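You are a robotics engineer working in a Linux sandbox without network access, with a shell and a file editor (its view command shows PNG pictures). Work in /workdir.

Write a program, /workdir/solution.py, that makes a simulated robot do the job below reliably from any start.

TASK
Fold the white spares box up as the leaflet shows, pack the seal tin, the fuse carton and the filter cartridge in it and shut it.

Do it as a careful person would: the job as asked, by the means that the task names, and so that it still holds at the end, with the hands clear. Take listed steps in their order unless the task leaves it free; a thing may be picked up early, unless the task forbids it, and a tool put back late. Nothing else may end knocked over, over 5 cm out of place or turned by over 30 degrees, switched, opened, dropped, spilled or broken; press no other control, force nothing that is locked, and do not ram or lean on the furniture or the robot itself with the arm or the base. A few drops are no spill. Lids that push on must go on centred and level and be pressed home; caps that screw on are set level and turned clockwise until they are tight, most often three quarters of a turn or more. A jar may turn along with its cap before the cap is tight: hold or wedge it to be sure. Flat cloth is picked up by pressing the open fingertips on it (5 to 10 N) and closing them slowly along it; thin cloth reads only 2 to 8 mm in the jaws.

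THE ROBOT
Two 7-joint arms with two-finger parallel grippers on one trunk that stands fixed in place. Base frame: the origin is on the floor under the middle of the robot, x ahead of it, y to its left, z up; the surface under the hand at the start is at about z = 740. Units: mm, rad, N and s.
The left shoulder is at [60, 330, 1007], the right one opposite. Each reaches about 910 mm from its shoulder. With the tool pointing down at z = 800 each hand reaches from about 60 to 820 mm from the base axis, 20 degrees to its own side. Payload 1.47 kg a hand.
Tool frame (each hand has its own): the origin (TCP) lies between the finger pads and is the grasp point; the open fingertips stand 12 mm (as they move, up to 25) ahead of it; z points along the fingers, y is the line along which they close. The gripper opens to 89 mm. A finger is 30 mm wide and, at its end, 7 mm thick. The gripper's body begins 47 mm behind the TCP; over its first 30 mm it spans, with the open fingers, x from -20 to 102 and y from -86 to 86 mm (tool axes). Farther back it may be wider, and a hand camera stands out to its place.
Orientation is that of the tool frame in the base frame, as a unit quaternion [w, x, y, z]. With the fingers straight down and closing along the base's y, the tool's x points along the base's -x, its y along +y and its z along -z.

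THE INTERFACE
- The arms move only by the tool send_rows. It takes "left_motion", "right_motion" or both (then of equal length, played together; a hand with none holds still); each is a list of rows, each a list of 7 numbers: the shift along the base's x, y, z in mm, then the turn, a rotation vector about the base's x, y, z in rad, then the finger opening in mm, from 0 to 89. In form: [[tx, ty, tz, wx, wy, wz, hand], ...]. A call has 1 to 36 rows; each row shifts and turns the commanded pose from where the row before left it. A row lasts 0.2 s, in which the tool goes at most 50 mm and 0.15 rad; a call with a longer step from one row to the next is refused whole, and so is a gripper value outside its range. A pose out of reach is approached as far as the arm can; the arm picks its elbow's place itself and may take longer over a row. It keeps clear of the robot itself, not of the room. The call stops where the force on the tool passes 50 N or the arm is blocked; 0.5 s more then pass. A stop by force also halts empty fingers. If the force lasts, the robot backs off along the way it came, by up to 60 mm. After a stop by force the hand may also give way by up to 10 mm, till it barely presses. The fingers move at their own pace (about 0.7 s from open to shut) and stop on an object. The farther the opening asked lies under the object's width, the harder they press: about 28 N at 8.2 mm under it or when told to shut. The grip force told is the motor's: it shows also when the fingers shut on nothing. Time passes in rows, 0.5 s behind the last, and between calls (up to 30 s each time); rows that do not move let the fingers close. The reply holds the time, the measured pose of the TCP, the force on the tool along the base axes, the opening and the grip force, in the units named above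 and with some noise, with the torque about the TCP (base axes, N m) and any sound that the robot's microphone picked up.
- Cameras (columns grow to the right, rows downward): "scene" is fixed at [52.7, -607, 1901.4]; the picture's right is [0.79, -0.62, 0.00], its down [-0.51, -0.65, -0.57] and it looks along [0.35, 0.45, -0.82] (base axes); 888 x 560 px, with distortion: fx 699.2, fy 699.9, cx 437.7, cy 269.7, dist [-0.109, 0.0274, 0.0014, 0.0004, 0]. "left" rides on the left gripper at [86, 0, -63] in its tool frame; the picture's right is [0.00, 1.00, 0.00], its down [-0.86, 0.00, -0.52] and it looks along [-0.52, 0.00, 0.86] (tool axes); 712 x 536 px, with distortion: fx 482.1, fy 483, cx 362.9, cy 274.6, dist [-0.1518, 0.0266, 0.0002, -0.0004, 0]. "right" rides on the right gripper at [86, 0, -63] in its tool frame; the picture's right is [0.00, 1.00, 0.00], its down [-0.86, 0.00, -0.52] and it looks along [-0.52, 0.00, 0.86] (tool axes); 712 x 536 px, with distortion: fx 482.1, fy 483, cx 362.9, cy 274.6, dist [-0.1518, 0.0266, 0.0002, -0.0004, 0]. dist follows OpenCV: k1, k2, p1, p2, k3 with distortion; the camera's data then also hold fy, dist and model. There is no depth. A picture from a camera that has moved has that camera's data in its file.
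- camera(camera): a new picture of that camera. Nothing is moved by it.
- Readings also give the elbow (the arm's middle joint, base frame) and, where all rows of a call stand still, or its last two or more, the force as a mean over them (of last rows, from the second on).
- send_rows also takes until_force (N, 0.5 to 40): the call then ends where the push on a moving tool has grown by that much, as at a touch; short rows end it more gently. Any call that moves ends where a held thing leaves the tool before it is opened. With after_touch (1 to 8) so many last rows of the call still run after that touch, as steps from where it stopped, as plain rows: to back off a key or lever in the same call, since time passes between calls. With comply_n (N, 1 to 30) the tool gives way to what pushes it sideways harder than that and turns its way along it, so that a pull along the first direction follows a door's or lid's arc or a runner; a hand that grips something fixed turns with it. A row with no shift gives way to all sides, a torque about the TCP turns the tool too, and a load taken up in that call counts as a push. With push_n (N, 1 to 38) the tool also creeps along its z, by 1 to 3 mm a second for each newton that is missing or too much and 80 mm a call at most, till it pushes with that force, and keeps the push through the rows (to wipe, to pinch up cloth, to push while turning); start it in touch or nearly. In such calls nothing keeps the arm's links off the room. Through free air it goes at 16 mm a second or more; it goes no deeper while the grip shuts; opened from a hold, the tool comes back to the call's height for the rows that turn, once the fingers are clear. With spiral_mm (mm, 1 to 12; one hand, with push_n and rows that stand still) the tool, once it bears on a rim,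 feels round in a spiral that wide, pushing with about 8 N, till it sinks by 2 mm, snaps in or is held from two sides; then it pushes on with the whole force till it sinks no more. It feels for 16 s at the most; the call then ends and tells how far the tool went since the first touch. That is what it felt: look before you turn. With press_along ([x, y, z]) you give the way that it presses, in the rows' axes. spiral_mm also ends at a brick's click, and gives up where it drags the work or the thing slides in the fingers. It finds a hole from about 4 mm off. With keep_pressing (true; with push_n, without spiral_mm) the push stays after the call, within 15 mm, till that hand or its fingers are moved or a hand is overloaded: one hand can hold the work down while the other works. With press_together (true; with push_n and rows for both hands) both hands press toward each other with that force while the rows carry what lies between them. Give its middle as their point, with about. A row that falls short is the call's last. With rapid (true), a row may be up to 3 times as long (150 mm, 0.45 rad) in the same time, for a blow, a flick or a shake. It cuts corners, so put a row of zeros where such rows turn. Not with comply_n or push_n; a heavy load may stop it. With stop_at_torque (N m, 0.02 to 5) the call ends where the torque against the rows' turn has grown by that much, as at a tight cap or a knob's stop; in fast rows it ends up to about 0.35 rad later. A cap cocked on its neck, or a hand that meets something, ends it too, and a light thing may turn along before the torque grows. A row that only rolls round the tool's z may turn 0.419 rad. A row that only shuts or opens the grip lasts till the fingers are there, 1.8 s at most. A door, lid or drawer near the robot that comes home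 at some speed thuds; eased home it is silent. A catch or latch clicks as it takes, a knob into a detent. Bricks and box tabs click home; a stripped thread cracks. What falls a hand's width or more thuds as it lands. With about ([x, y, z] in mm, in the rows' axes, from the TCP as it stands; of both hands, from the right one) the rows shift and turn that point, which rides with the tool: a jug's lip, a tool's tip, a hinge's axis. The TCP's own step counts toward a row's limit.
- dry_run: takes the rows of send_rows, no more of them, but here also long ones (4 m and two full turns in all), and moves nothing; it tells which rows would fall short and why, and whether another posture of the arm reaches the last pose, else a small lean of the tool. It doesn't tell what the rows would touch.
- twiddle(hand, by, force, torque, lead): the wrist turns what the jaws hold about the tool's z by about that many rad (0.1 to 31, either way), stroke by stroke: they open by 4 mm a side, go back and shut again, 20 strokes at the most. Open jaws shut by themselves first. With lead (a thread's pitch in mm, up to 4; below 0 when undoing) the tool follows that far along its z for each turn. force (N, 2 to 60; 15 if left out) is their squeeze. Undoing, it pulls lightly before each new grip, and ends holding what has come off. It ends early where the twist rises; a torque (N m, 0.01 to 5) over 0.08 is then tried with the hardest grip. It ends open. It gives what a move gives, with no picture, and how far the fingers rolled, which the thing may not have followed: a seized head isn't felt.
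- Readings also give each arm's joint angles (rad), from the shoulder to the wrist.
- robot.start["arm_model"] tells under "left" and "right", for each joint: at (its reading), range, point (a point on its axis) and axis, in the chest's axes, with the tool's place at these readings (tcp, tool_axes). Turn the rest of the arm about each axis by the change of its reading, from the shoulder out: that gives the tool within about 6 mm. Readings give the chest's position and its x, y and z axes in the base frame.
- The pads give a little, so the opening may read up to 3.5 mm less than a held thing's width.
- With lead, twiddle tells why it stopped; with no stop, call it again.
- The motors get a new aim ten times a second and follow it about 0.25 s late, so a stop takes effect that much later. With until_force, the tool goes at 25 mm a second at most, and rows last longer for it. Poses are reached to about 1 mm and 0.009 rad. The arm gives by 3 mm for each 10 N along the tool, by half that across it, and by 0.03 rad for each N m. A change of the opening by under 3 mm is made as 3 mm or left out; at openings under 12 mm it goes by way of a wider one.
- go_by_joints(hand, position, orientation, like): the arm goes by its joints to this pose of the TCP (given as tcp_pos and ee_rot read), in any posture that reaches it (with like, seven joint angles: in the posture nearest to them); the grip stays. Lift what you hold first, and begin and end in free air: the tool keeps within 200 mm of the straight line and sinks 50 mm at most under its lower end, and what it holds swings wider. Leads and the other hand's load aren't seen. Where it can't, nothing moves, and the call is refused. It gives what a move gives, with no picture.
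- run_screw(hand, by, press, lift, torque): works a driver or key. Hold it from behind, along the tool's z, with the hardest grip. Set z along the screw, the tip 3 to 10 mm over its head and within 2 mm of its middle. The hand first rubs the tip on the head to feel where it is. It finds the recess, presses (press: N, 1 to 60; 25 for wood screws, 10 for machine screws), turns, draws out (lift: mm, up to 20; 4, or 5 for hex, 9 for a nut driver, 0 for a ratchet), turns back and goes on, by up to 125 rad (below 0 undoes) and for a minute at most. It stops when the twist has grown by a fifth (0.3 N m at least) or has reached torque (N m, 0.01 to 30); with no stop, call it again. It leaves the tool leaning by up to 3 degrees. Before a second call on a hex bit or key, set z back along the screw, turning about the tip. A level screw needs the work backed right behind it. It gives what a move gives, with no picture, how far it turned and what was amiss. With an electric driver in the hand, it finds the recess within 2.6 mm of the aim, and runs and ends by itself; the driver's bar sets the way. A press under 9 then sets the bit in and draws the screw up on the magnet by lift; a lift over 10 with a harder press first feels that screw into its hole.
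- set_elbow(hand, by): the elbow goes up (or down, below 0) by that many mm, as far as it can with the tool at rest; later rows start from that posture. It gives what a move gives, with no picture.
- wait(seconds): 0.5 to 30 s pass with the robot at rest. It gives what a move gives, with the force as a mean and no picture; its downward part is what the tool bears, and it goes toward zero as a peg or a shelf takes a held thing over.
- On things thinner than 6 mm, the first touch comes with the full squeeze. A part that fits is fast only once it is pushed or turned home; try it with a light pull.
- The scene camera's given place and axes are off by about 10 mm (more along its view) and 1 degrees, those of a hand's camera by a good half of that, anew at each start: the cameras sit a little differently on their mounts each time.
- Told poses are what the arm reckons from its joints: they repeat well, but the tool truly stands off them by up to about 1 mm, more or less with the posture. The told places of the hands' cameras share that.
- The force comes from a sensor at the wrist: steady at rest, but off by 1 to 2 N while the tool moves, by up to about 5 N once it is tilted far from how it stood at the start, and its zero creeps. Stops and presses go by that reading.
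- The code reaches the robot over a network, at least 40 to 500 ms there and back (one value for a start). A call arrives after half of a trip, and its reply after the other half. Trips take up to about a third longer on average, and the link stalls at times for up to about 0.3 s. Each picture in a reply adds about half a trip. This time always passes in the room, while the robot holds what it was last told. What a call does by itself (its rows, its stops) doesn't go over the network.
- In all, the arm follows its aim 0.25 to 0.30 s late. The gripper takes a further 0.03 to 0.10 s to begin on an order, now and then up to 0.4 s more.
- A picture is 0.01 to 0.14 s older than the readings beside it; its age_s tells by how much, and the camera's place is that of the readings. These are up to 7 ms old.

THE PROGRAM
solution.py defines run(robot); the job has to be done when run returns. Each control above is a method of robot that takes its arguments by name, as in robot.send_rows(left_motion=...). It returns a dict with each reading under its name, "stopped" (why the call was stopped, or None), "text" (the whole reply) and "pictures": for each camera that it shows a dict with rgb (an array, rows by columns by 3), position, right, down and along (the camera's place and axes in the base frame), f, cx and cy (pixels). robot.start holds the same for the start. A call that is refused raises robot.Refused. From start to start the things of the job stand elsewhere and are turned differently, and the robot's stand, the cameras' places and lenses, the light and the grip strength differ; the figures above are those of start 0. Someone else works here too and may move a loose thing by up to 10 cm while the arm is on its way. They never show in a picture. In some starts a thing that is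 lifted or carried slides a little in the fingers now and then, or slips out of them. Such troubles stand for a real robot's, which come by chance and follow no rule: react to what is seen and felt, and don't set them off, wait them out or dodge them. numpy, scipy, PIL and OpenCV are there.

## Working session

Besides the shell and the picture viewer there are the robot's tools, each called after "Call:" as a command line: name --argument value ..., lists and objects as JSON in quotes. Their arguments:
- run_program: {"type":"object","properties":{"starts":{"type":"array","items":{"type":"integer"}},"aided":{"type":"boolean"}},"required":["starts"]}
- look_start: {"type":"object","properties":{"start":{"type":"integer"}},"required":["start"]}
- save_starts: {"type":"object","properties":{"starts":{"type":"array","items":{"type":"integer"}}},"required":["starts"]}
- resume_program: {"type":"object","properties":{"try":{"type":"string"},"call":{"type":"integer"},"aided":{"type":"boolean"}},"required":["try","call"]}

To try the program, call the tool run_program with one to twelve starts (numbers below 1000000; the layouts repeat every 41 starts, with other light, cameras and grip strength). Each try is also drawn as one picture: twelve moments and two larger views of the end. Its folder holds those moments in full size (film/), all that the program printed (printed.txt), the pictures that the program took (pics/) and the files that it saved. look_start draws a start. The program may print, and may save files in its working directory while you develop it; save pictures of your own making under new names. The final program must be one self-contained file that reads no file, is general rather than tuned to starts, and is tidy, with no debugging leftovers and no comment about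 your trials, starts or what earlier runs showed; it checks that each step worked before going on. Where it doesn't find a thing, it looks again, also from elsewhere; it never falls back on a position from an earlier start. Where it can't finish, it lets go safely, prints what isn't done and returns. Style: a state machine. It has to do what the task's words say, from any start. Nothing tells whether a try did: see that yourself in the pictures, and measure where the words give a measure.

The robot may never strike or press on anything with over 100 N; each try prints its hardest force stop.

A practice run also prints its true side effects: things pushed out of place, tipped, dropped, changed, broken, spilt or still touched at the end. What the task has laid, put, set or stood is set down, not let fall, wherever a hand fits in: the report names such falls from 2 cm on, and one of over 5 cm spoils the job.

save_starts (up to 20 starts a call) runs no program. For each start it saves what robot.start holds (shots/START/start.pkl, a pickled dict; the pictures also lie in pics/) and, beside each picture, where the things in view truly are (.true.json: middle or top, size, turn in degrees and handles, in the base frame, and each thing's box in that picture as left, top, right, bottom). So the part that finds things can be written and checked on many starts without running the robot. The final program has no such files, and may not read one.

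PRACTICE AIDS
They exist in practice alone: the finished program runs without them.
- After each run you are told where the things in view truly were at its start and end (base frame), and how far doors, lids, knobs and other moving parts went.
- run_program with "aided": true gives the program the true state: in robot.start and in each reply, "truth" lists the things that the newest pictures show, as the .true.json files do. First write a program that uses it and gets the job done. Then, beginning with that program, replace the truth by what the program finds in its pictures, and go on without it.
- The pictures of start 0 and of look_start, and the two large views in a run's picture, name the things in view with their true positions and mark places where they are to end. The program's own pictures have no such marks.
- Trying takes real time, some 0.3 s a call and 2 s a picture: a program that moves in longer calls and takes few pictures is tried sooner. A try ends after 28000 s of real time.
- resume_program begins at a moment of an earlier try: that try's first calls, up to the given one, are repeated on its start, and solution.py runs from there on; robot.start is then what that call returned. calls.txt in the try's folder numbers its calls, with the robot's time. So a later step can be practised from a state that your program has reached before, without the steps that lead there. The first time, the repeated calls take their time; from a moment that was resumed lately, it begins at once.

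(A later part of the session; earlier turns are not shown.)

View /workdir/tmp/a.png

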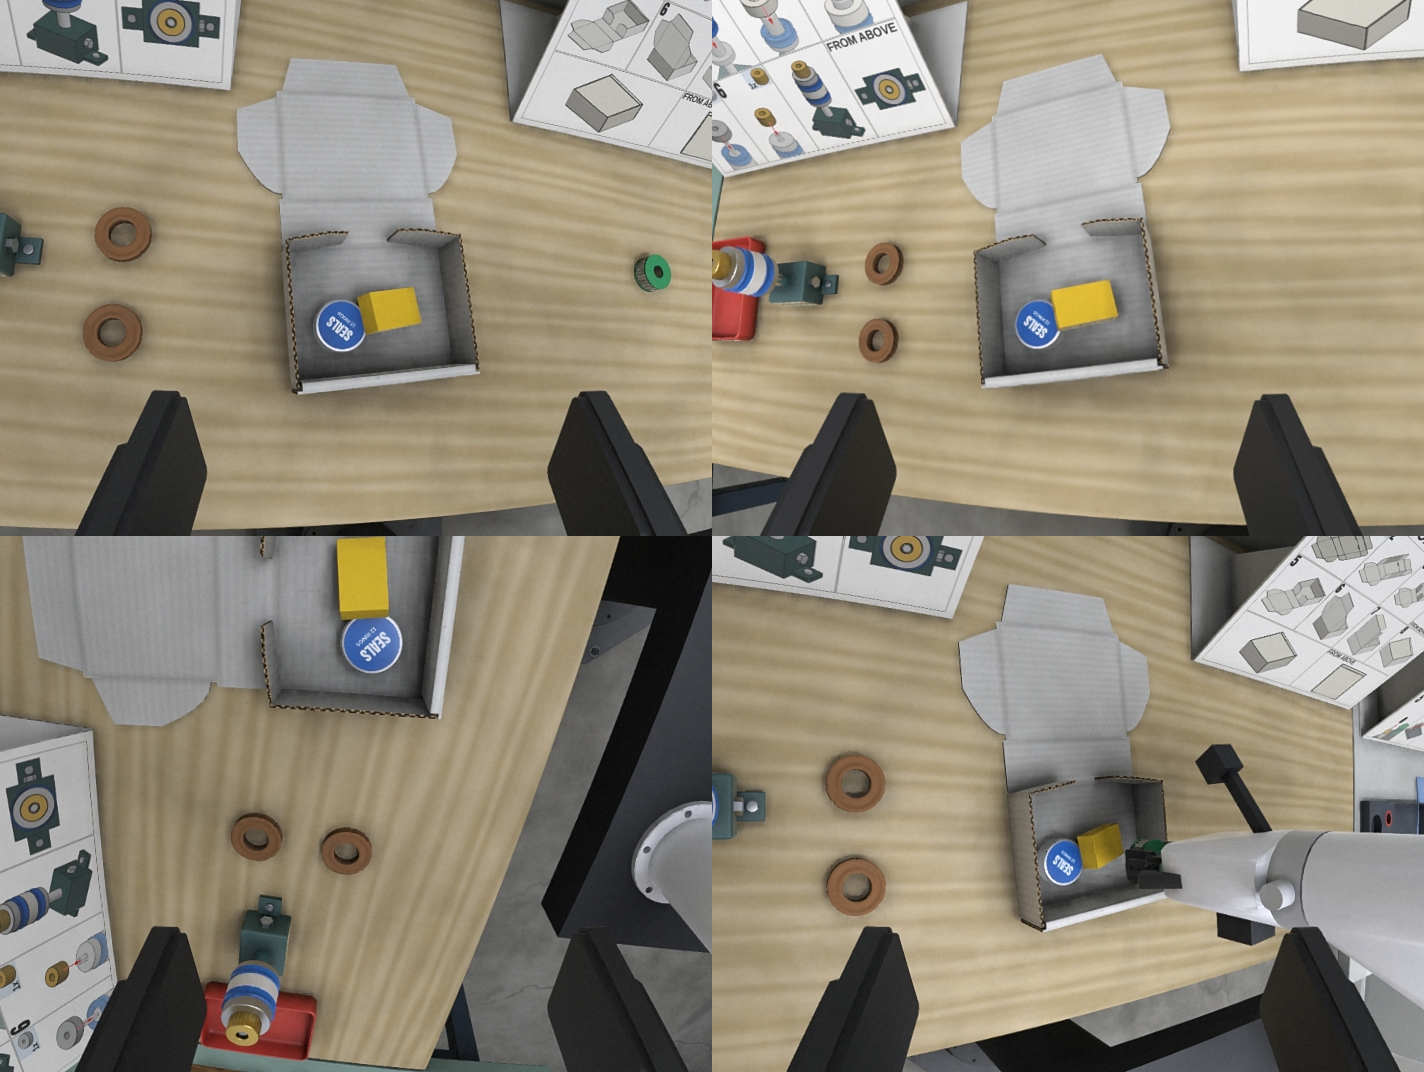

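```bash
cd /workdir; wc -l src/*.py; cat src/a_base.py
```

```text
  320 src/a_base.py
  250 src/b_see.py
  125 src/c_room.py
  217 src/d_fold.py
   50 src/dbg.py
  162 src/e_lid.py
  448 src/f_job.py
 1572 total
"""Folds the white spares box, packs the three spares into it and shuts it."""
import re
from collections import Counter, namedtuple
from contextlib import suppress
from functools import partial
from itertools import groupby, permutations, product, takewhile

import cv2
import numpy as np
from scipy.ndimage import distance_transform_edt, gaussian_filter1d
from scipy.optimize import least_squares
from scipy.spatial import cKDTree
from scipy.spatial.transform import Rotation

# ---------------------------------------------------------------- geometry

X, Y, Z = np.eye(3)
TABLE = 740.0
HANDS = ('left', 'right')
OUTWARD = {'left': 1, 'right': -1}
SHOULDER = {hand: np.array([60, 330 * OUTWARD[hand], 1007]) for hand in HANDS}
STIFFNESS = 1.6                         # N/mm, of a fingertip in contact

Pose = namedtuple('Pose', 'p R g')      # TCP, tool axes, finger opening


class Trouble(Exception):
    """A step did not work."""


class OutOfReach(Trouble):
    """A hand fell short of its way."""


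def vec(*v):
    return np.array(v, float)


def unit(v):
    v = np.asarray(v, float)
    return v / np.linalg.norm(v)


def sin(deg):
    return np.sin(np.radians(deg))


def cos(deg):
    return np.cos(np.radians(deg))


def wrap(deg):
    return (deg + 180) % 360 - 180


def beyond(value, limit):
    return np.maximum(value - limit, 0)


def turn(axis, deg):
    return Rotation.from_rotvec(unit(axis) * np.radians(deg)).as_matrix()


def axes(z, x):
    """Axes with the given z, and x as near to the given one as can be."""
    z = unit(z)
    x = unit(x - z * (x @ z))
    return np.column_stack([x, np.cross(z, x), z])


def leaning(toward, deg):
    """Finger direction of a hand whose wrist leans over that way."""
    return -toward * sin(deg) - Z * cos(deg)


def tip_ahead(g):
    """How far the fingertips stand ahead of the TCP at this opening."""
    return float(np.interp(g, [0, 10, 30, 50, 70, 89], [24.6, 25, 24.9, 22.8, 19, 12.1]))


def tip_of(pose, finger=None):
    """Point between the fingertips, or the pad's tip of the finger on the side `finger`."""
    across = 0 if finger is None else np.sign(pose.R[:, 1] @ finger) * pose.g / 2
    return pose.p + pose.R @ vec(0, across, tip_ahead(pose.g))


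def tip_at(point, R, g, finger=None):
    """The pose that brings tip_of to this point."""
    return Pose(point - tip_of(Pose(np.zeros(3), R, g), finger), R, g)


def moved(pose, by, g=None):
    return Pose(pose.p + by, pose.R, pose.g if g is None else g)


def stretch(hand, pose):
    """Distance from shoulder to wrist that a pose takes; the arm has 649 mm."""
    arm = pose.p - 247 * pose.R[:, 2] - SHOULDER[hand]
    along = arm @ pose.R[:, 2]
    return np.hypot(along, np.sqrt(np.sum(arm * arm, axis=-1) - along ** 2) - 76)


def hand_balls(pose):
    """Middles and radii of balls that cover a hand, its camera and its wrist."""
    finger = [(pose.g / 2 + 4, 8, 16), (pose.g / 2 + 8, -18, 18), (pose.g / 2.7 + 38, -50, 18), (25, -68, 32)]
    balls = np.array([*((0, side * y, z, radius) for side in (1, -1) for y, z, radius in finger),
                      *((0, 0, z, 46) for z in range(-100, -290, -45)),
                      (-44, 0, -97, 28), (60, 0, -103, 18), (89, 0, -80, 28)])
    return pose.p + balls[:, :3] @ pose.R.T, balls[:, 3]


def clearance(one, other):
    (p, r), (q, s) = hand_balls(one), hand_balls(other)
    return np.min(np.linalg.norm(p[:, None] - q, axis=-1) - r[:, None] - s)


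class Place:
    """Where a thing lies. For the box: the middle of its base, A toward the lid, L to the left of that."""

    def __init__(self, x, y, deg):
        self.o, self.deg = vec(x, y, TABLE), deg
        self.R = turn(Z, deg)
        self.A, self.L = self.R[:, 0], self.R[:, 1]

    def at(self, a, l, z=0):
        return self.o + self.R @ vec(a, l, z)

    def world(self, points):
        return self.o + points @ self.R.T

    def local(self, points):
        return (points - self.o) @ self.R


# ---------------------------------------------------------------- arms

class Arms:
    """Moves the hands along lists of poses and keeps what they were last told."""

    def __init__(self, robot):
        self.robot = robot
        self.read = dict(robot.start)
        self.aim, self.strain, self.heard = {}, {}, ''
        for hand in HANDS:
            self.aim[hand] = self.pose(hand)._replace(g=min(89.0, self.width(hand)))

    def pose(self, hand):
        w, x, y, z = self.read[hand + '_ee_rot']
        return Pose(vec(*self.read[hand + '_tcp_pos']), Rotation.from_quat([x, y, z, w]).as_matrix(),
                    self.width(hand))

    def width(self, hand):
        return self.read[hand + '_width']

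    def force(self, hand):
        return vec(*self.read[hand + '_wrist_force'])

    def sync(self, hand):
        self.aim[hand] = self.pose(hand)._replace(g=self.aim[hand].g)

    def note(self, reply):
        self.read.update(reply)
        self.heard += str(reply.get('heard', ''))
        for hand in HANDS:
            if any(key.startswith(hand + ' hand out of reach') for key in reply):
                raise OutOfReach('the %s hand cannot reach there' % hand)
        return reply

    def wait(self, seconds):
        self.note(self.robot.wait(seconds=seconds))

    def settle(self, hand, pose):
        """Goes to the pose with the elbow up and the wrist in the middle of its range."""
        x, y, z, w = Rotation.from_matrix(pose.R).as_quat().tolist()
        self.note(self.robot.go_by_joints(hand=hand, position=pose.p.tolist(), orientation=[w, x, y, z],
                                          like=[0.2, -0.5, 0.0, 2.2, -0.1, 0.9, 0.3]))
        self.sync(hand)

    def _stations(self, paths, step, swing):
        """The poses after each row, with equally many for both hands."""
        legs = max(len(path) for path in paths.values())
        paths = {h: [self.aim[h], *path] + [path[-1]] * (legs - len(path)) for h, path in paths.items()}
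        out = {h: [] for h in paths}
        for i in range(legs):
            spin = {h: Rotation.from_matrix(p[i + 1].R @ p[i].R.T).as_rotvec() for h, p in paths.items()}
            rows = max(max(np.linalg.norm(p[i + 1].p - p[i].p) / step, np.linalg.norm(spin[h]) / swing)
                       for h, p in paths.items())
            rows = max(1, int(np.ceil(rows - 1e-6)))
            for h, p in paths.items():
                a, b = p[i], p[i + 1]
                for t in np.arange(1, rows + 1) / rows:
                    R = Rotation.from_rotvec(spin[h] * t).as_matrix() @ a.R
                    out[h].append(Pose(a.p + (b.p - a.p) * t, R, a.g + (b.g - a.g) * t))
        return out

    @staticmethod
    def _rows(start, stations):
        return [[float(v) for v in (*(b.p - a.p), *Rotation.from_matrix(b.R @ a.R.T).as_rotvec(), b.g)]
                for a, b in zip([start, *stations], stations)]

    def send(self, paths, step=40, swing=0.14, rest=0, **options):
        """Plays the paths ({hand: poses}); gives the reason of a stop and what was left undone."""
        todo = self._stations(paths, step, swing)
        todo = {h: s + s[-1:] * rest for h, s in todo.items()}
        while any(todo.values()):
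            rows = {h + '_motion': self._rows(self.aim[h], s[:36]) for h, s in todo.items()}
            why = self.note(self.robot.send_rows(**rows, **options))['stopped']
            if why:
                row = re.search(r'row (\d+)', why)
                done = int(row.group(1)) - 1 if row else 0
                for h, s in todo.items():
                    self.aim[h] = s[min(done, len(s) - 1)]
                    if "on the row's line" in why:
                        way = s[-1].p - s[0].p
                        way = way / max(np.linalg.norm(way), 1e-6)
                        self.aim[h] = moved(self.aim[h], way * ((self.pose(h).p - self.aim[h].p) @ way))
                    else:
                        self.sync(h)
                return why, {h: s[done:] for h, s in todo.items()}
            for h, s in todo.items():
                self.aim[h] = s[:36][-1]
            todo = {h: s[36:] for h, s in todo.items()}
        return None, todo

    def follow(self, paths, **options):
        """Plays the paths to their end; a flap that slips off the fingers is no reason to stop."""
        for _ in range(6):
            why, paths = self.send(paths, **options)
            if why is None:
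                return
            if 'left the tool' not in why:
                break
        raise Trouble('the arm was stopped ' + why)

    def go(self, hand, *path, **options):
        self.follow({hand: list(path)}, **options)

    def shift(self, hand, by, g=None, **options):
        self.go(hand, moved(self.aim[hand], by, g), **options)

    def lower(self, hand, depth, sure, force, step):
        """Creeps down until something is felt, and gives the depth reached. Above `sure` it tries again, harder."""
        top, goal = self.pose(hand).p[2], moved(self.aim[hand], -Z * depth)
        for limit in (force, 2 * force):
            if top - self.pose(hand).p[2] < sure:
                self.send({hand: [goal]}, step=step, until_force=limit)
        return top - self.pose(hand).p[2]

    def press(self, hand, force):
        """Presses straight down, and keeps on pressing until this hand is moved."""
        free, ease = self.force(hand), np.zeros(3)
        self.strain[hand] = -Z * force / STIFFNESS
        for rows in (4, 3, 2):
            self.note(self.robot.send_rows(
                **{hand + '_motion': [[*(ease / rows).tolist(), 0, 0, 0, float(self.aim[hand].g)]] * rows},
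                push_n=force, keep_pressing=True, press_along=[0.0, 0.0, -1.0]))
            self.strain[hand] += ease
            sideways = (self.force(hand) - free) * vec(1, 1, 0)
            if np.linalg.norm(sideways) < 2:
                break
            ease = sideways / STIFFNESS
        self.sync(hand)

    def release(self, *hands, aside=0):
        """Takes presses back the way they were built up, so that nothing is dragged along."""
        paths = {h: [moved(self.aim[h], Z * 8 + aside - self.strain.pop(h))] for h in hands if h in self.strain}
        if paths:
            self.follow(paths, step=12)
        for hand in paths:
            self.sync(hand)

    @staticmethod
    def heading(hand, R):
        """Which way the camera side points, counted without a jump over the wrist's whole range."""
        upright = Rotation.align_vectors([-Z], [R[:, 2]])[0].apply(R[:, 0])
        shift = 25 * OUTWARD[hand]
        return wrap(np.degrees(np.arctan2(upright[1], upright[0])) + shift) - shift

    def route(self, hand, goal, over, wide):
        """Up to the height `over`, across in a bow that is so wide, and down to the goal."""
        start = self.aim[hand]
        a, b = (moved(p, Z * max(0, TABLE + over - tip_of(p)[2])) for p in (start, goal))
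        first, last = self.heading(hand, a.R), self.heading(hand, b.R)
        path = [a]
        for t in (0.25, 0.5, 0.75):
            z = unit(a.R[:, 2] * (1 - t) + b.R[:, 2] * t)
            level = axes(-Z, turn(Z, first + (last - first) * t) @ X)
            R = Rotation.align_vectors([z], [-Z])[0].as_matrix() @ level
            bow = vec(0, OUTWARD[hand], 0.5) * wide
            path.append(Pose(a.p + (b.p - a.p) * t + bow, R, a.g + (b.g - a.g) * t))
        return path + [b, goal]

    def risk(self, plan):
        """A cost that grows as the hands come near each other in these moves."""
        now, cost = dict(self.aim), 0
        for paths in plan:
            for poses in zip(*self._stations(paths, 30, 0.15).values()):
                now.update(zip(paths, poses))
                cost += beyond(22, clearance(*now.values())) ** 2
        return cost

    def travel(self, goals, over=90):
        """Takes the hands ({hand: pose}) through free air: together or in turn, whichever keeps them apart."""
        self.release(*goals)
        turns = [[list(goals)], *([[hand] for hand in order] for order in permutations(goals) if len(goals) > 1)]
        ways = list(product(turns, (0, 100)))
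        while True:
            plans = [[{h: self.route(h, goals[h], over, wide) for h in hands} for hands in order] for order, wide in ways]
            best = np.argmin([self.risk(plan) + 50 * rank for rank, plan in enumerate(plans)])
            try:
                for paths in plans[best]:
                    self.follow(paths, step=48, swing=0.145)
                return
            except OutOfReach:
                del ways[best]
                if len(ways) < len(turns):
                    raise
            finally:
                for hand in goals:
                    self.sync(hand)
```

```bash
cd /workdir; cat src/d_fold.py
```

```text
# ---------------------------------------------------------------- folding the tray
# The blank lies with its lid away from the robot. One hand holds it down, the other one folds.

MID = CARD / 2                          # height of the creases over the table
HAND_AT = {1: 'left', -1: 'right'}


class Flap(namedtuple('Flap', 'hinge out length camera')):
    """A point under a panel's crease, the way out to its edge, and the camera's side of the hand that folds it."""

    def pad(self, out, z, lean, g, finger=1):
        """The tip of the outer (or, with -1, the inner) pad at this place beside the crease."""
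        R = axes(leaning(self.out, lean), self.camera)
        return tip_at(self.hinge + self.out * out + Z * z, R, g, self.out * finger)

    def above(self):
        return self.pad(self.length + 8, 25, 5, 45)


def over_hold(point, toward, lean, camera, g):
    return tip_at(point + Z * 25, axes(leaning(toward, lean), camera), g)


def hold(arms, hand, force):
    """Comes down from a pose of over_hold and keeps the card pressed."""
    arms.shift(hand, -Z * 13, step=12)
    arms.press(hand, force)


def bear_on(arms, hand, way, push, free):
    """Moves on along `way` until the finger pushes with about that force."""
    for _ in range(4):
        felt = (free - arms.force(hand)) @ way
        if abs(felt - push) < 1.2:
            return
        arms.shift(hand, way * np.clip((push - felt) / STIFFNESS, -4, 5), step=2)
    if (free - arms.force(hand)) @ way < push / 2:
        raise Trouble('the finger found no edge to bear on')


def roll_up(arms, hand, flap):
    """Takes the pad, and by friction the edge that it bears on, up round the flap's crease."""
    start = tip_of(arms.aim[hand], flap.out) - flap.hinge
    radius, floor, g = start @ flap.out, start[2], arms.aim[hand].g
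    arms.go(hand, *(flap.pad(radius * cos(t), floor + radius * sin(t), 5 + t / 4, g) for t in range(5, 51, 5)), step=6)
    return floor


def lift_flap(arms, hand, flap, push=10):
    """Lays a pad against the edge of a flap that lies flat, and rolls it up."""
    arms.go(hand, flap.pad(flap.length + 8, 4, 5, 45), step=12)
    free = arms.force(hand)
    arms.lower(hand, 7, tip_of(arms.pose(hand), flap.out)[2] - TABLE - 2, force=2, step=0.8)
    down = moved(arms.aim[hand], -Z * 1.2 - flap.out)
    arms.go(hand, down, moved(down, -flap.out * (6 + push / STIFFNESS)), step=2.5)
    bear_on(arms, hand, -flap.out, push, free)
    return roll_up(arms, hand, flap), free


def fold_over(arms, hand, flap, top, g=45):
    """Lets a lifted flap sink back, gets under its edge and pushes it round to the angle `top`."""
    r = flap.length

    def pushing(t):
        lean = np.interp(t, [40, 90, 150], [10, 18, 28])
        under = np.interp(t, [20, 80, 110, 150], [11, 14, 13, 6])
        if t > 90 - lean:
            out, z = (r - under) * cos(t), (r - under) * sin(t)
        else:
            out, z = r * cos(t) - under * sin(lean), r * sin(t) - under * cos(lean)
        return flap.pad(out + MID * sin(t), max(3.5, MID + z - MID * cos(t)), lean, np.interp(t, [90, 130], [g, 14]))

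    arms.go(hand, flap.pad(r * cos(50) + 10, r * sin(50) + 6, 15, g), flap.pad(r + 8, 30, 10, g),
            flap.pad(r + 6, 3.5, 10, g), step=14)
    arms.go(hand, *map(pushing, range(10, min(top, 140) + 1, 10)), step=8)
    if top > 140:
        arms.go(hand, pushing(top), step=2)


def stand_up(arms, hand, flap, top):
    """Folds a flat flap so far over that it springs back to about upright."""
    lift_flap(arms, hand, flap)
    fold_over(arms, hand, flap, top)
    r = flap.length
    arms.go(hand, flap.pad(-22, r - 14, 25, 20), flap.pad(2, r - 5, 20, 45), flap.pad(22, r + 8, 20, 45), step=12)


def side_wall(box, side):
    return Flap(box.at(0, side * 81.5), box.L * side, 49.5, box.A)


def over_base(box, side):
    """Where the other hand holds while this side is worked on."""
    return over_hold(box.at(0, -side * 12), -box.L * side, 25, -box.L * side, 50)


def at_ear(box, side, end, along, inward, back=0):
    """The inner pad's tip beside an ear's crease, with the outer finger just outside the side wall."""
    out = box.L * side
    g = max(12, (inward + 7) / cos(22))
    point = box.at(end * (63 + along), side * (81.5 - inward), max(8, 3.5 + g * sin(22)))
    R = axes(leaning(out, 22), box.A)
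    return tip_at(point - R[:, 2] * back, R, g, -out)


def over_ear(box, side, end):
    return at_ear(box, side, end, 56, -36, 65)


def fold_ear(arms, box, side, end):
    """Sweeps an ear round with the inner finger, while the outer one backs the side wall."""
    sweep = [(56, -10), (54, 6), (47, 20), (37, 30), (22, 37), (0, 37), (-22, 31), (-38, 23)]
    for path, step in (([(56, -36, 2)], 15), (sweep, 9), ([(-52, 26), (-78, 26), (-78, 26, 55)], 14)):
        arms.go(HAND_AT[side], *(at_ear(box, side, end, *p) for p in path), step=step)


def straighten(arms, box, side):
    """Pushes a side wall upright again, which its ears have levered outward."""
    path = [(30, 60), (24, 35), (0, 35), (20, 38), (24, 70)]
    arms.go(HAND_AT[side], *(side_wall(box, side).pad(*p, 20, 30) for p in path), step=15)


def inner_wall(box):
    return Flap(box.at(-118, 0), -box.A, 52.5, box.L)


def front_wall(box):
    return Flap(box.at(-66.5, 0), -box.A, 58, box.L)


def behind_front(box):
    """Where the left hand holds while the front wall is raised."""
    return over_hold(box.at(32, 0), box.A, 30, box.L, 0)


def crease_front(arms, box):
    """Creases the top of the front wall, then the wall's foot."""
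    wall = front_wall(box)
    floor, free = lift_flap(arms, 'right', inner_wall(box), 8)
    fold_over(arms, 'right', inner_wall(box), 110)
    arms.go('right', wall.pad(63, 34, 8, 65), wall.pad(63, 5, 5, 65), step=9)
    arms.go('right', wall.pad(63, floor + 0.3, 5, 65), step=2)
    arms.shift('right', box.A * 9, step=2.5)
    bear_on(arms, 'right', box.A, 9, free)
    roll_up(arms, 'right', wall)
    fold_over(arms, 'right', wall, 90, 65)
    arms.go('right', wall.pad(45, 45, 20, 65), wall.pad(60, 100, 20, 65), step=15)


def on_back_ears(box, z, g):
    return tip_at(box.at(68, 0, z), axes(leaning(box.A, 15), box.A), g)


def hold_sides(arms, box):
    """Presses both back ears down, which stands the sides upright and levels the front ears."""
    arms.go('left', on_back_ears(box, 60, 89), step=12)
    arms.go('left', on_back_ears(box, 55, 86), on_back_ears(box, 49.5, 70), step=1.5)
    arms.press('left', 13)


def rolling(box, out, z, lean, g, aside=0):
    """The right hand's inner pad at the front wall. Leaning `aside`, it leaves room for the left hand."""
    R = turn(box.A, aside) @ axes(leaning(-box.A, lean), box.L)
    return tip_at(box.at(-66.5 - out, -25, z + 15 * sin(aside)), R, g, box.A)


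def before_front(box):
    return rolling(box, 66, 112, 25, 60)


def roll_inner_wall(arms, box):
    """Rolls the inner wall over the ears with one finger, while the other one backs the front wall."""
    def round_crease(t, r):
        out, z = -8 - r * cos(t) - MID * sin(t), 53 - r * sin(t) + MID * cos(t)
        lean = np.interp(t, [0, 30, 65], [30, 22, 0])
        return rolling(box, out, z, lean, (2.5 - out) / cos(lean))

    arms.go('right', rolling(box, 66, 74, 25, 60), step=25)
    arms.go('right', *(rolling(box, *p, 28, 62) for p in [(48, 74), (24, 78), (0, 78), (-25, 75), (-44, 68)]), step=7)
    arms.go('right', *(round_crease(t, 36 + t / 20) for t in range(-10, 61, 10)), step=5)
    squeeze = [(-31, 19, 34, 0), (-33, 13, 36, 10), (-35, 6, 38, 22), (-27, 6, 30, 22), (-20, 6, 22, 22), (-4, 6, 0, 22)]
    arms.go('right', *(rolling(box, out, z, 0, g, aside) for out, z, g, aside in squeeze), step=3, rest=2)
    if arms.width('right') > 13:
        raise Trouble('the inner wall did not come down')


def on_wall_top(box, z, aside=0):
    return tip_at(box.at(-62, 52 + aside, z + 15 * sin(40)), axes(leaning(box.L, 40), box.L), 0)


def press_tabs(arms, box):
    """The left hand presses the front wall's top, while the right one lets the tabs find their slots."""
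    arms.release('left')
    arms.go('left', on_back_ears(box, 90, 89), step=20)
    arms.go('left', moved(on_wall_top(box, 105, 50), box.A * 70), on_wall_top(box, 80, 15), on_wall_top(box, 60))
    for force in (27, 36):
        arms.press('left', force)
        for g in (0, 17):
            arms.shift('right', 0 * Z, g, rest=3)
        if 'click' in arms.heard:
            break
    arms.go('right', rolling(box, -19, 10, 0, 32, 22), rolling(box, -19, 70, 0, 32, 22), step=15)
    arms.release('left')


def fold_poses(box):
    """The poses in folding that take the longest reach."""
    for side in (1, -1):
        yield HAND_AT[side], over_ear(box, side, 1)
        yield HAND_AT[side], at_ear(box, side, 1, 47, 20)
        yield HAND_AT[-side], over_base(box, side)
    yield 'left', behind_front(box)
    yield 'left', on_back_ears(box, 80, 89)
    yield 'right', rolling(box, -35, 6, 0, 38)
    yield 'right', over_spare(box.at(34, 0), box.deg, 56, 70)
```

```bash
cd /workdir; cat src/f_job.py
```

```text
# ---------------------------------------------------------------- the job

OTHER = {'left': 'right', 'right': 'left'}
PARKED = {hand: looking_down(430, 420 * OUTWARD[hand], 460, 0, 10) for hand in HANDS}
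OVERVIEW = {'left': looking_down(540, 250, 500), 'right': looking_down(540, -170, 500)}
SURVEY = {'left': [looking_down(500, 280, 420, 80, 22), looking_down(520, 90, 420, -80)],
          'right': [looking_down(470, -120, 400, -80, 26), looking_down(500, 70, 420, 80)]}
SEARCH = [('right', -40, 80), ('right', -440, -80), ('right', -260, 80), ('left', 420, 80), ('left', 140, -80)]
HAND_HIGH = np.vstack([patch(-50, 50, -86, 86, pitch=50), patch(50, 115, -20, 20, pitch=40)])
WALLS = np.vstack([patch(-57, -57, -78, 78, pitch=4), patch(62, 62, -78, 78, pitch=4),
                   patch(-57, 62, -78, -78, pitch=4), patch(-57, 62, 78, 78, pitch=4)])


class Job:
    """A state machine: each state is a method that names the next state."""

    # For each state: how often it may be entered, and where to go on after trouble in it.
    STATES = {
        'survey': (3, 'survey'),
        'inspect_tray': (30, 'inspect_tray'),
        'plan': (20, 'inspect_tray'),
        'make_room': (8, 'inspect_tray'),
        'drag': (9, 'inspect_tray'),
        'raise_sides': (4, 'inspect_tray'),
        'fold_ears': (3, 'inspect_tray'),
        'raise_front': (3, 'inspect_tray'),
        'roll_front': (4, 'inspect_tray'),
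        'pack': (12, 'inspect_tray'),
        'inspect_lid': (12, 'inspect_lid'),
        'turn_tray': (4, 'inspect_lid'),
        'crease': (3, 'inspect_lid'),
        'raise_lid': (3, 'inspect_lid'),
        'close_lid': (3, 'inspect_shut'),
        'catch_lid': (2, 'inspect_shut'),
        'tuck_lid': (5, 'inspect_shut'),
        'inspect_shut': (8, 'inspect_shut'),
    }

    def __init__(self, robot):
        self.robot, self.arms = robot, Arms(robot)
        self.lenses = {hand: Lens() for hand in HANDS}
        self.box = self.room = self.way = self.needed = self.todo = self.carried = None
        self.spares = {}
        self.undone = ['folding the box', 'packing the spares', 'shutting the lid']

    def run(self, state='survey'):
        visits, troubles = Counter(), Counter()
        while state != 'done':
            visits[state] += 1
            limit, after_trouble = self.STATES[state]
            if visits[state] > limit or troubles[state] > 4:
                print('Giving up at %s.' % state)
                break
            try:
                state = getattr(self, state)()
            except (Trouble, self.robot.Refused) as trouble:
                print('Trouble in %s: %s' % (state, trouble))
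                troubles[state] += 1
                self.back_off()
                state = after_trouble
        self.back_off()
        print('Not done: %s.' % ', '.join(self.undone) if self.undone else 'The box is folded, packed and shut.')

    def finished(self, step):
        self.undone = [other for other in self.undone if other != step]

    def back_off(self):
        """Sets down what is carried, lets go of all else and takes the hands clear."""
        arms = self.arms

        def let_go(hand):
            if arms.width(hand) > arms.aim[hand].g + 2:
                arms.shift(hand, 0 * Z, min(89, arms.width(hand) + 16), rest=2)

        steps = [lambda: arms.release(*HANDS), self.put_back, *(partial(let_go, hand) for hand in HANDS),
                 lambda: arms.travel(PARKED, over=200), *(partial(arms.settle, h, PARKED[h]) for h in HANDS)]
        for step in steps:
            for hand in HANDS:
                arms.sync(hand)
            with suppress(Trouble, self.robot.Refused):
                step()

    # ---- looking

    def view(self, hand):
        return View(self.robot.camera(camera=hand)['pictures'][hand], self.lenses[hand])

    def look(self, goals, over=130):
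        """Takes both hands to these poses, with the arms well set, and gives their views."""
        self.arms.travel(goals, over)
        for hand in HANDS:
            self.arms.settle(hand, goals[hand])
        return [self.view(hand) for hand in HANDS]

    def watching(self, hand, aside, eye=35, target=35):
        return looking(self.box.at(eye, 0, 450) + Y * aside * OUTWARD[hand], self.box.at(target, 0))

    def locate(self, sure, maybe, aside, eye, target):
        """Finds the box by a part that is sure to show; gives both hands' views and which other parts show too."""
        for goals, half in (({h: self.watching(h, aside, eye, target) for h in HANDS}, 140), (OVERVIEW, 280)):
            views = self.look(goals)
            box = fit_box(views, [sure], self.box, (14, 7, 3))
            if showing(views, sure, box) < 0.7:
                box = match_box(views, [sure], self.box.o, half, self.box.deg + np.arange(-48, 49, 3))
                box = fit_box(views, [sure], box, (14, 7, 3))
            if showing(views, sure, box) < 0.7:
                continue
            parts = [part for part in maybe if showing(views, part, box) > 0.6]
            expected, self.box = self.box, fit_box(views, [sure, *parts], box, (4, 3))
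            if goals is OVERVIEW or np.linalg.norm(self.box.o - expected.o) > 40:
                raise Trouble('the box is not where it was left')
            return views, parts
        raise Trouble('the box is not to be seen')

    def confirm(self, parts, hands=HANDS):
        if any(shifted(self.view(hand), parts, self.box) for hand in hands):
            raise Trouble('the box has moved')

    def spot(self, name, views, middle=vec(520, 0, 0), half=560, floor=0):
        """Notes where a spare shows best in these views; tells whether it does."""
        spare = SPARES[name]
        found = [(misfit, place) for view in views for misfit, place in view.spares(spare, middle, half, floor)
                 if misfit < (1.3 if spare.round else 2.2) and self.room.on_table(place)]
        if found:
            self.spares[name] = min(found, key=lambda item: item[0])[1]
        return bool(found)

    def search(self, names):
        """Looks from one place after another until all these spares are found."""
        for hand, y, heading in SEARCH:
            if not names:
                return
            self.arms.travel({hand: looking_down(self.room.edge + 190, y, 410, heading, 27),
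                              OTHER[hand]: PARKED[OTHER[hand]]}, over=250)
            views = [self.view(hand)]
            names = [name for name in SPARES if not self.spot(name, views) and name in names]
        if names:
            raise Trouble('not to be seen: ' + ', '.join(names))

    def revisit(self, name, hand, floor=0):
        """Checks a spare's place, and searches if it is gone. Under glare only a little of its colour shows."""
        place, views = self.spares[name], []
        for camera in (hand, OTHER[hand]):
            views.append(self.view(camera))
            if self.spot(name, views[-1:], place.o, 130, floor):
                return True
        if coloured(views, SPARES[name], place.world(SPARES[name].body) + Z * 20) > 0.08:
            return True
        self.search([name])
        return False

    # ---- handling the spares

    def points_of(self, names):
        return np.vstack([self.spares[name].world(SPARES[name].body) for name in names])

    def grip_for(self, name):
        """The best hand and heading to take a spare with, and the room that the fingers have then."""
        spare, place = SPARES[name], self.spares[name]
        others = self.points_of([other for other in SPARES if other != name])
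        if 'folding the box' not in self.undone:
            others = np.vstack([others, self.box.world(WALLS)])
        choices = []
        for hand in HANDS:
            for heading in range(-90, 91, 10) if spare.round else wrap(place.deg + vec(90, -90)):
                room = finger_room(name, place, heading, others)
                cost = beyond(10, room) ** 2 + (heading / 45) ** 2 + beyond(abs(heading), 130)
                cost += 10 * self.room.crowding(place.o[None], Place(*place.o[:2], heading).world(HAND_HIGH))
                reach = stretch(hand, over_spare(place.o, heading, spare.width, 75))
                cost += beyond(reach, 620) ** 2 + 50 * ((place.o[1] - self.box.o[1] - 80) * OUTWARD[hand] < 0)
                choices.append((cost, hand, heading, room))
        return min(choices)[1:]

    def first_to_take(self, name):
        """This spare, or else the neighbour that leaves the fingers no room at it."""
        if self.grip_for(name)[2] > 2:
            return name
        others = [other for other in SPARES if other != name and not self.packed(other)]
        return min(others, key=lambda other: gap(self.points_of([name]), self.points_of([other])), default=name)

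    def take(self, name):
        """Looks at a spare from close by and grips it. Tells whether it was still there."""
        arms, width, place = self.arms, SPARES[name].width, self.spares[name]
        hand, heading, _ = self.grip_for(name)
        arms.travel({hand: over_spare(place.o, heading, width, 75, width + 24),
                     OTHER[hand]: self.watching(OTHER[hand], 280)}, over=100)
        if not self.revisit(name, hand) or np.linalg.norm(self.spares[name].o - place.o) > 12:
            return False
        heading += 0 if SPARES[name].round else wrap(2 * (self.spares[name].deg - place.deg)) / 2
        point = self.spares[name].o
        arms.go(hand, *(over_spare(point, heading, width, z, width + 12) for z in (70, 27)), step=20)
        if arms.lower(hand, 20, 17, force=3, step=4) < 15:
            raise Trouble('the fingers came down on something')
        arms.shift(hand, 0 * Z, width - 9, rest=3)
        if abs(arms.width(hand) - width) > 4.5:
            raise Trouble('the %s is not between the fingers' % name)
        self.carried = hand, name, point, heading
        return True

    def carry(self, *stations):
        """Takes the spare through these (point, heading, height of its underside)."""
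        hand, name, _, _ = self.carried
        width = SPARES[name].width
        why, _ = self.arms.send({hand: [over_spare(point, heading, width, z + 7) for point, heading, z in stations]},
                                step=24, swing=0.12)
        if self.arms.width(hand) < width - 6:
            self.carried = None
            raise Trouble('the %s slipped out of the fingers' % name)
        if why:
            raise Trouble('the arm was stopped ' + why)

    def set_down(self, point, heading):
        """Lowers the spare until it stands, lets go and looks where it is."""
        arms, (hand, name, _, _) = self.arms, self.carried
        self.carry((point, heading, 28))
        if arms.lower(hand, 33, 21, force=2.5, step=2.5) < 11:
            raise Trouble('the %s came down on something' % name)
        arms.shift(hand, 0 * Z, SPARES[name].width + 7, rest=2)
        self.carried, self.spares[name] = None, Place(*point[:2], heading + 90)
        arms.go(hand, over_spare(point, heading, SPARES[name].width, 60, SPARES[name].width + 7),
                over_spare(point, heading, SPARES[name].width, 90, 89), step=20)

    def put_back(self):
        if self.carried:
            _, _, point, heading = self.carried
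            hand = self.carried[0]
            self.carry((tip_of(self.arms.aim[hand]) * (1, 1, 0) + Z * TABLE, heading, 64), (point, heading, 64))
            self.set_down(point, heading)

    def packed(self, name):
        a, l, _ = self.box.local(self.points_of([name])).T
        return a.min() > -52 and a.max() < 60 and abs(l).max() < 72

    def spot_in_tray(self, name):
        """The spare's own place in the tray, or the nearest one that is still free."""
        spare = SPARES[name]
        others = [other for other in SPARES if other != name]
        others = np.vstack([WALLS, self.box.local(self.points_of(others))])
        spots = np.vstack([[*spare.spot, 0], patch(-26, 38, -36, 36, pitch=4)])
        fingers = patch(-15, 15, -spare.width / 2 - 14, spare.width / 2 + 14, pitch=5)
        room = gap(spots[:, None] + np.vstack([spare.body @ turn(Z, 90).T, fingers]), others)
        return self.box.world(spots[np.argmin(np.linalg.norm(spots - spots[0], axis=1) + 30 * beyond(4, room))])

    # ---- the states

    def survey(self):
        """Finds the blank, the spares and the free table, and learns how the cameras sit."""
        arms = self.arms
        arms.follow({hand: [Pose(vec(400, 260 * OUTWARD[hand], 1130), arms.aim[hand].R, 89)] for hand in HANDS})
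        for hand in HANDS:
            arms.settle(hand, OVERVIEW[hand])
        views = [self.view(hand) for hand in HANDS]
        for hand in HANDS:
            for pose in SURVEY[hand]:
                arms.travel({hand: pose, OTHER[hand]: PARKED[OTHER[hand]]}, over=300)
                views.append(self.view(hand))
        box = match_box(views, FLAT, vec(540, 60, TABLE), 300, range(-180, 180, 4))
        self.box = fit_box(views, FLAT, box, (14, 7, 5, 4, 3), list(self.lenses.values()))
        if np.mean([showing(views, part, self.box) for part in FLAT]) < 0.6:
            raise Trouble('the blank is not to be seen')
        self.room = Room(views, self.box)
        self.search([name for name in SPARES if not self.spot(name, views)])
        self.room.measure(self.spares)
        return 'plan'

    def inspect_tray(self):
        """Looks how far the tray has come, which checks the last step and tells the next one."""
        views, parts = self.locate('lid', ('front', 'sides', 'rim'), 125, -70, 35)
        box, across = self.box, {-1: views[:1], 1: views[1:]}
        for name, place in list(self.spares.items()):
            self.spot(name, views, place.o, 150)
        if bare(views, box.world(patch(-138, -130, -60, 60))) < 0.3:
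            self.todo = [side for side in (-1, 1) if bare(views, box.world(patch(-40, 40, side * 104, side * 122))) < 0.8]
            if self.todo:
                return 'plan' if len(self.todo) == 2 else 'raise_sides'
            self.todo = [(side, end) for side in (1, -1) for end in (-1, 1)
                         if bare(across[side], box.world(patch(end * 96, end * 106, side * 85, side * 85, 30, 2))) < 0.6]
            return 'fold_ears' if self.todo else 'raise_front'
        rolled = 'rim' in parts and bare(views, box.world(patch(-110, -90, -60, 60))) > 0.8
        if not rolled or 'click' not in self.arms.heard:
            return 'roll_front'
        self.finished('folding the box')
        return 'pack'

    def plan(self):
        """Decides whether the blank can be folded where it lies, and what is in the way."""
        goal = self.room.place_to_fold(self.box, self.spares)
        self.way = [] if goal is self.box else self.room.way(self.box, goal, BLANK, self.spares)
        self.needed = np.vstack([goal.world(FOLD_LOW), *(place.world(BLANK) for place in self.way)])
        self.todo = [name for name, hit in zip(self.spares, in_way(self.needed[:, :2], self.spares)) if hit]
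        if self.todo:
            return 'make_room'
        self.todo = [-1, 1]
        return 'drag' if self.way else 'raise_sides'

    def make_room(self):
        name = self.first_to_take(self.todo[0])
        if self.take(name):
            hand, _, point, heading = self.carried
            aside = self.room.spot_aside(hand, name, self.spares, self.needed)
            self.carry((point, heading, 28), (aside, heading, 28))
            self.set_down(aside, heading)
        return 'inspect_tray'

    def drag(self):
        """Slides the blank along its way, as far as the wrists can turn with it."""
        way = list(takewhile(lambda place: abs(place.deg - self.way[0].deg) < 62, self.way))
        way = way[:1] + way[:0:-3][::-1]
        middle = Place(*np.mean([numbers(way[0]), numbers(way[-1])], axis=0))
        self.arms.travel({hand: on_blank(hand, way[0], middle, 25) for hand in HANDS}, over=130)
        self.confirm(FLAT)
        slide_blank(self.arms, way)
        self.box = Place(*way[-1].o[:2], wrap(way[-1].deg))
        return 'inspect_tray'

    def raise_sides(self):
        for side in self.todo:
            hand, holder = HAND_AT[side], HAND_AT[-side]
            self.arms.travel({hand: side_wall(self.box, side).above(), holder: over_base(self.box, side)})
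            self.confirm(('front', 'lid'))
            hold(self.arms, holder, 26)
            stand_up(self.arms, hand, side_wall(self.box, side), 156)
        return 'inspect_tray'

    def fold_ears(self):
        arms, box = self.arms, self.box
        for side, ears in groupby(self.todo, key=lambda ear: ear[0]):
            hand, holder, ends = HAND_AT[side], HAND_AT[-side], [end for _, end in ears]
            arms.travel({hand: over_ear(box, side, ends[0]), holder: over_base(box, side)})
            self.confirm(('front', 'lid'))
            hold(arms, holder, 26)
            for end in ends:
                arms.travel({hand: over_ear(box, side, end)}, over=75)
                fold_ear(arms, box, side, end)
            straighten(arms, box, side)
        return 'inspect_tray'

    def raise_front(self):
        self.arms.travel({'right': inner_wall(self.box).above(), 'left': behind_front(self.box)})
        self.confirm(('front', 'lid'))
        hold(self.arms, 'left', 28)
        crease_front(self.arms, self.box)
        return 'inspect_tray'

    def roll_front(self):
        arms, box = self.arms, self.box
        arms.travel({'right': before_front(box), 'left': on_back_ears(box, 80, 89)}, over=120)
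        self.confirm(('lid',), ['left'])
        hold_sides(arms, box)
        roll_inner_wall(arms, box)
        press_tabs(arms, box)
        return 'inspect_tray'

    def pack(self):
        loose = [name for name in SPARES if not self.packed(name)]
        if not loose:
            self.finished('packing the spares')
            return 'turn_tray'
        name = self.first_to_take(loose[0])
        if self.take(name):
            hand, _, point, heading = self.carried
            spot, way = self.spot_in_tray(name), self.box.o - point
            before = point + unit(way) * beyond(np.linalg.norm(way), 150)
            self.carry((point, heading, 28), (before, heading, 28), (before, heading, 64), (spot, self.box.deg, 64))
            self.confirm(('lid',), [OTHER[hand]])
            self.set_down(spot, self.box.deg)
            self.revisit(name, hand, CARD)
        return 'pack'

    def inspect_lid(self):
        """Looks how far the lid has come, which checks the last step and tells the next one."""
        views, parts = self.locate('rim', ('lid',), 150, 85, 85)
        box = self.box
        if 'lid' in parts and self.room.place_to_shut(box) is not box:
            return 'turn_tray'
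        self.todo = [side for side in (1, -1) if bare(views, box.world(patch(175, 205, side * 100, side * 112))) < 0.8]
        self.todo += [0] * int(bare(views, box.world(patch(272, 275, -45, 45))) < 0.5)
        return 'crease' if self.todo else 'raise_lid'

    def turn_tray(self):
        """Takes the tray by its front wall and swings it round, so that both hands reach its lid."""
        arms = self.arms
        way = self.room.way(self.box, self.room.place_to_shut(self.box), TRAY, {})
        arms.travel({'right': on_front_wall(self.box, 70, 32), 'left': self.watching('left', 280)}, over=100)
        self.confirm(('lid',), ['left'])
        pinch_front(arms, self.box)
        arms.go('right', *(on_front_wall(place, 31, 0) for place in way[:0:-3][::-1]), step=12, swing=0.07)
        unpinch(arms)
        self.box = way[-1]
        return 'inspect_lid'

    def crease(self):
        """Folds the wings (sides 1 and -1) and the tuck (0) while the lid still lies flat."""
        arms, box = self.arms, self.box
        flaps = [wing(box, side) if side else tuck(box) for side in self.todo]
        arms.travel({'left': flaps[0].above(), 'right': over_lid(box)})
        hold(arms, 'right', 26)
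        for side, flap in zip(self.todo, flaps):
            if flap is not flaps[0]:
                arms.travel({'left': flap.above()})
            if side:
                stand_up(arms, 'left', flap, 172)
            else:
                crease_tuck(arms, box)
        return 'inspect_lid'

    def raise_lid(self):
        arms, box = self.arms, self.box
        arms.travel({'right': on_front_wall(box, 70, 32, l=-55), 'left': on_wing(box, 0, 30, 55)}, over=100)
        pinch_front(arms, box, -55)
        swing_lid(arms, box)
        unpinch(arms)
        return 'close_lid'

    def close_lid(self):
        bring_lid_over(self.arms, self.box)
        return 'tuck_lid'

    def catch_lid(self):
        """Gets back to a lid that has stayed part of the way down."""
        astride = astride_lid(self.box, 147)
        self.arms.travel({'left': moved(astride, -astride.R[:, 2] * 50), 'right': thumb(self.box, -112, 78, 25)}, over=190)
        self.arms.go('left', astride, step=8)
        return 'tuck_lid'

    def tuck_lid(self):
        tuck_in(self.arms, self.box)
        press_lid(self.arms, self.box)
        return 'inspect_shut'

    def inspect_shut(self):
        """A shut lid hides the spares from above, and does not hide the table before the box from behind."""
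        views, _ = self.locate('rim', (), 130, -60, 0)
        box = self.box
        inside = box.world(patch(-55, 60, -70, 70, 23, 4))
        if any(coloured(views, SPARES[name], inside) > 0.025 for name in ('fuse carton', 'filter cartridge')):
            return 'close_lid'
        self.arms.travel({'left': looking(box.at(230, 0, 280), box.at(-30, 0, RIM))}, over=200)
        if bare([self.view('left')], box.world(patch(-77, -75, -60, 60, 54, 5))) < 0.5:
            return 'catch_lid'
        self.finished('shutting the lid')
        return 'done'


def run(robot):
    Job(robot).run()
```

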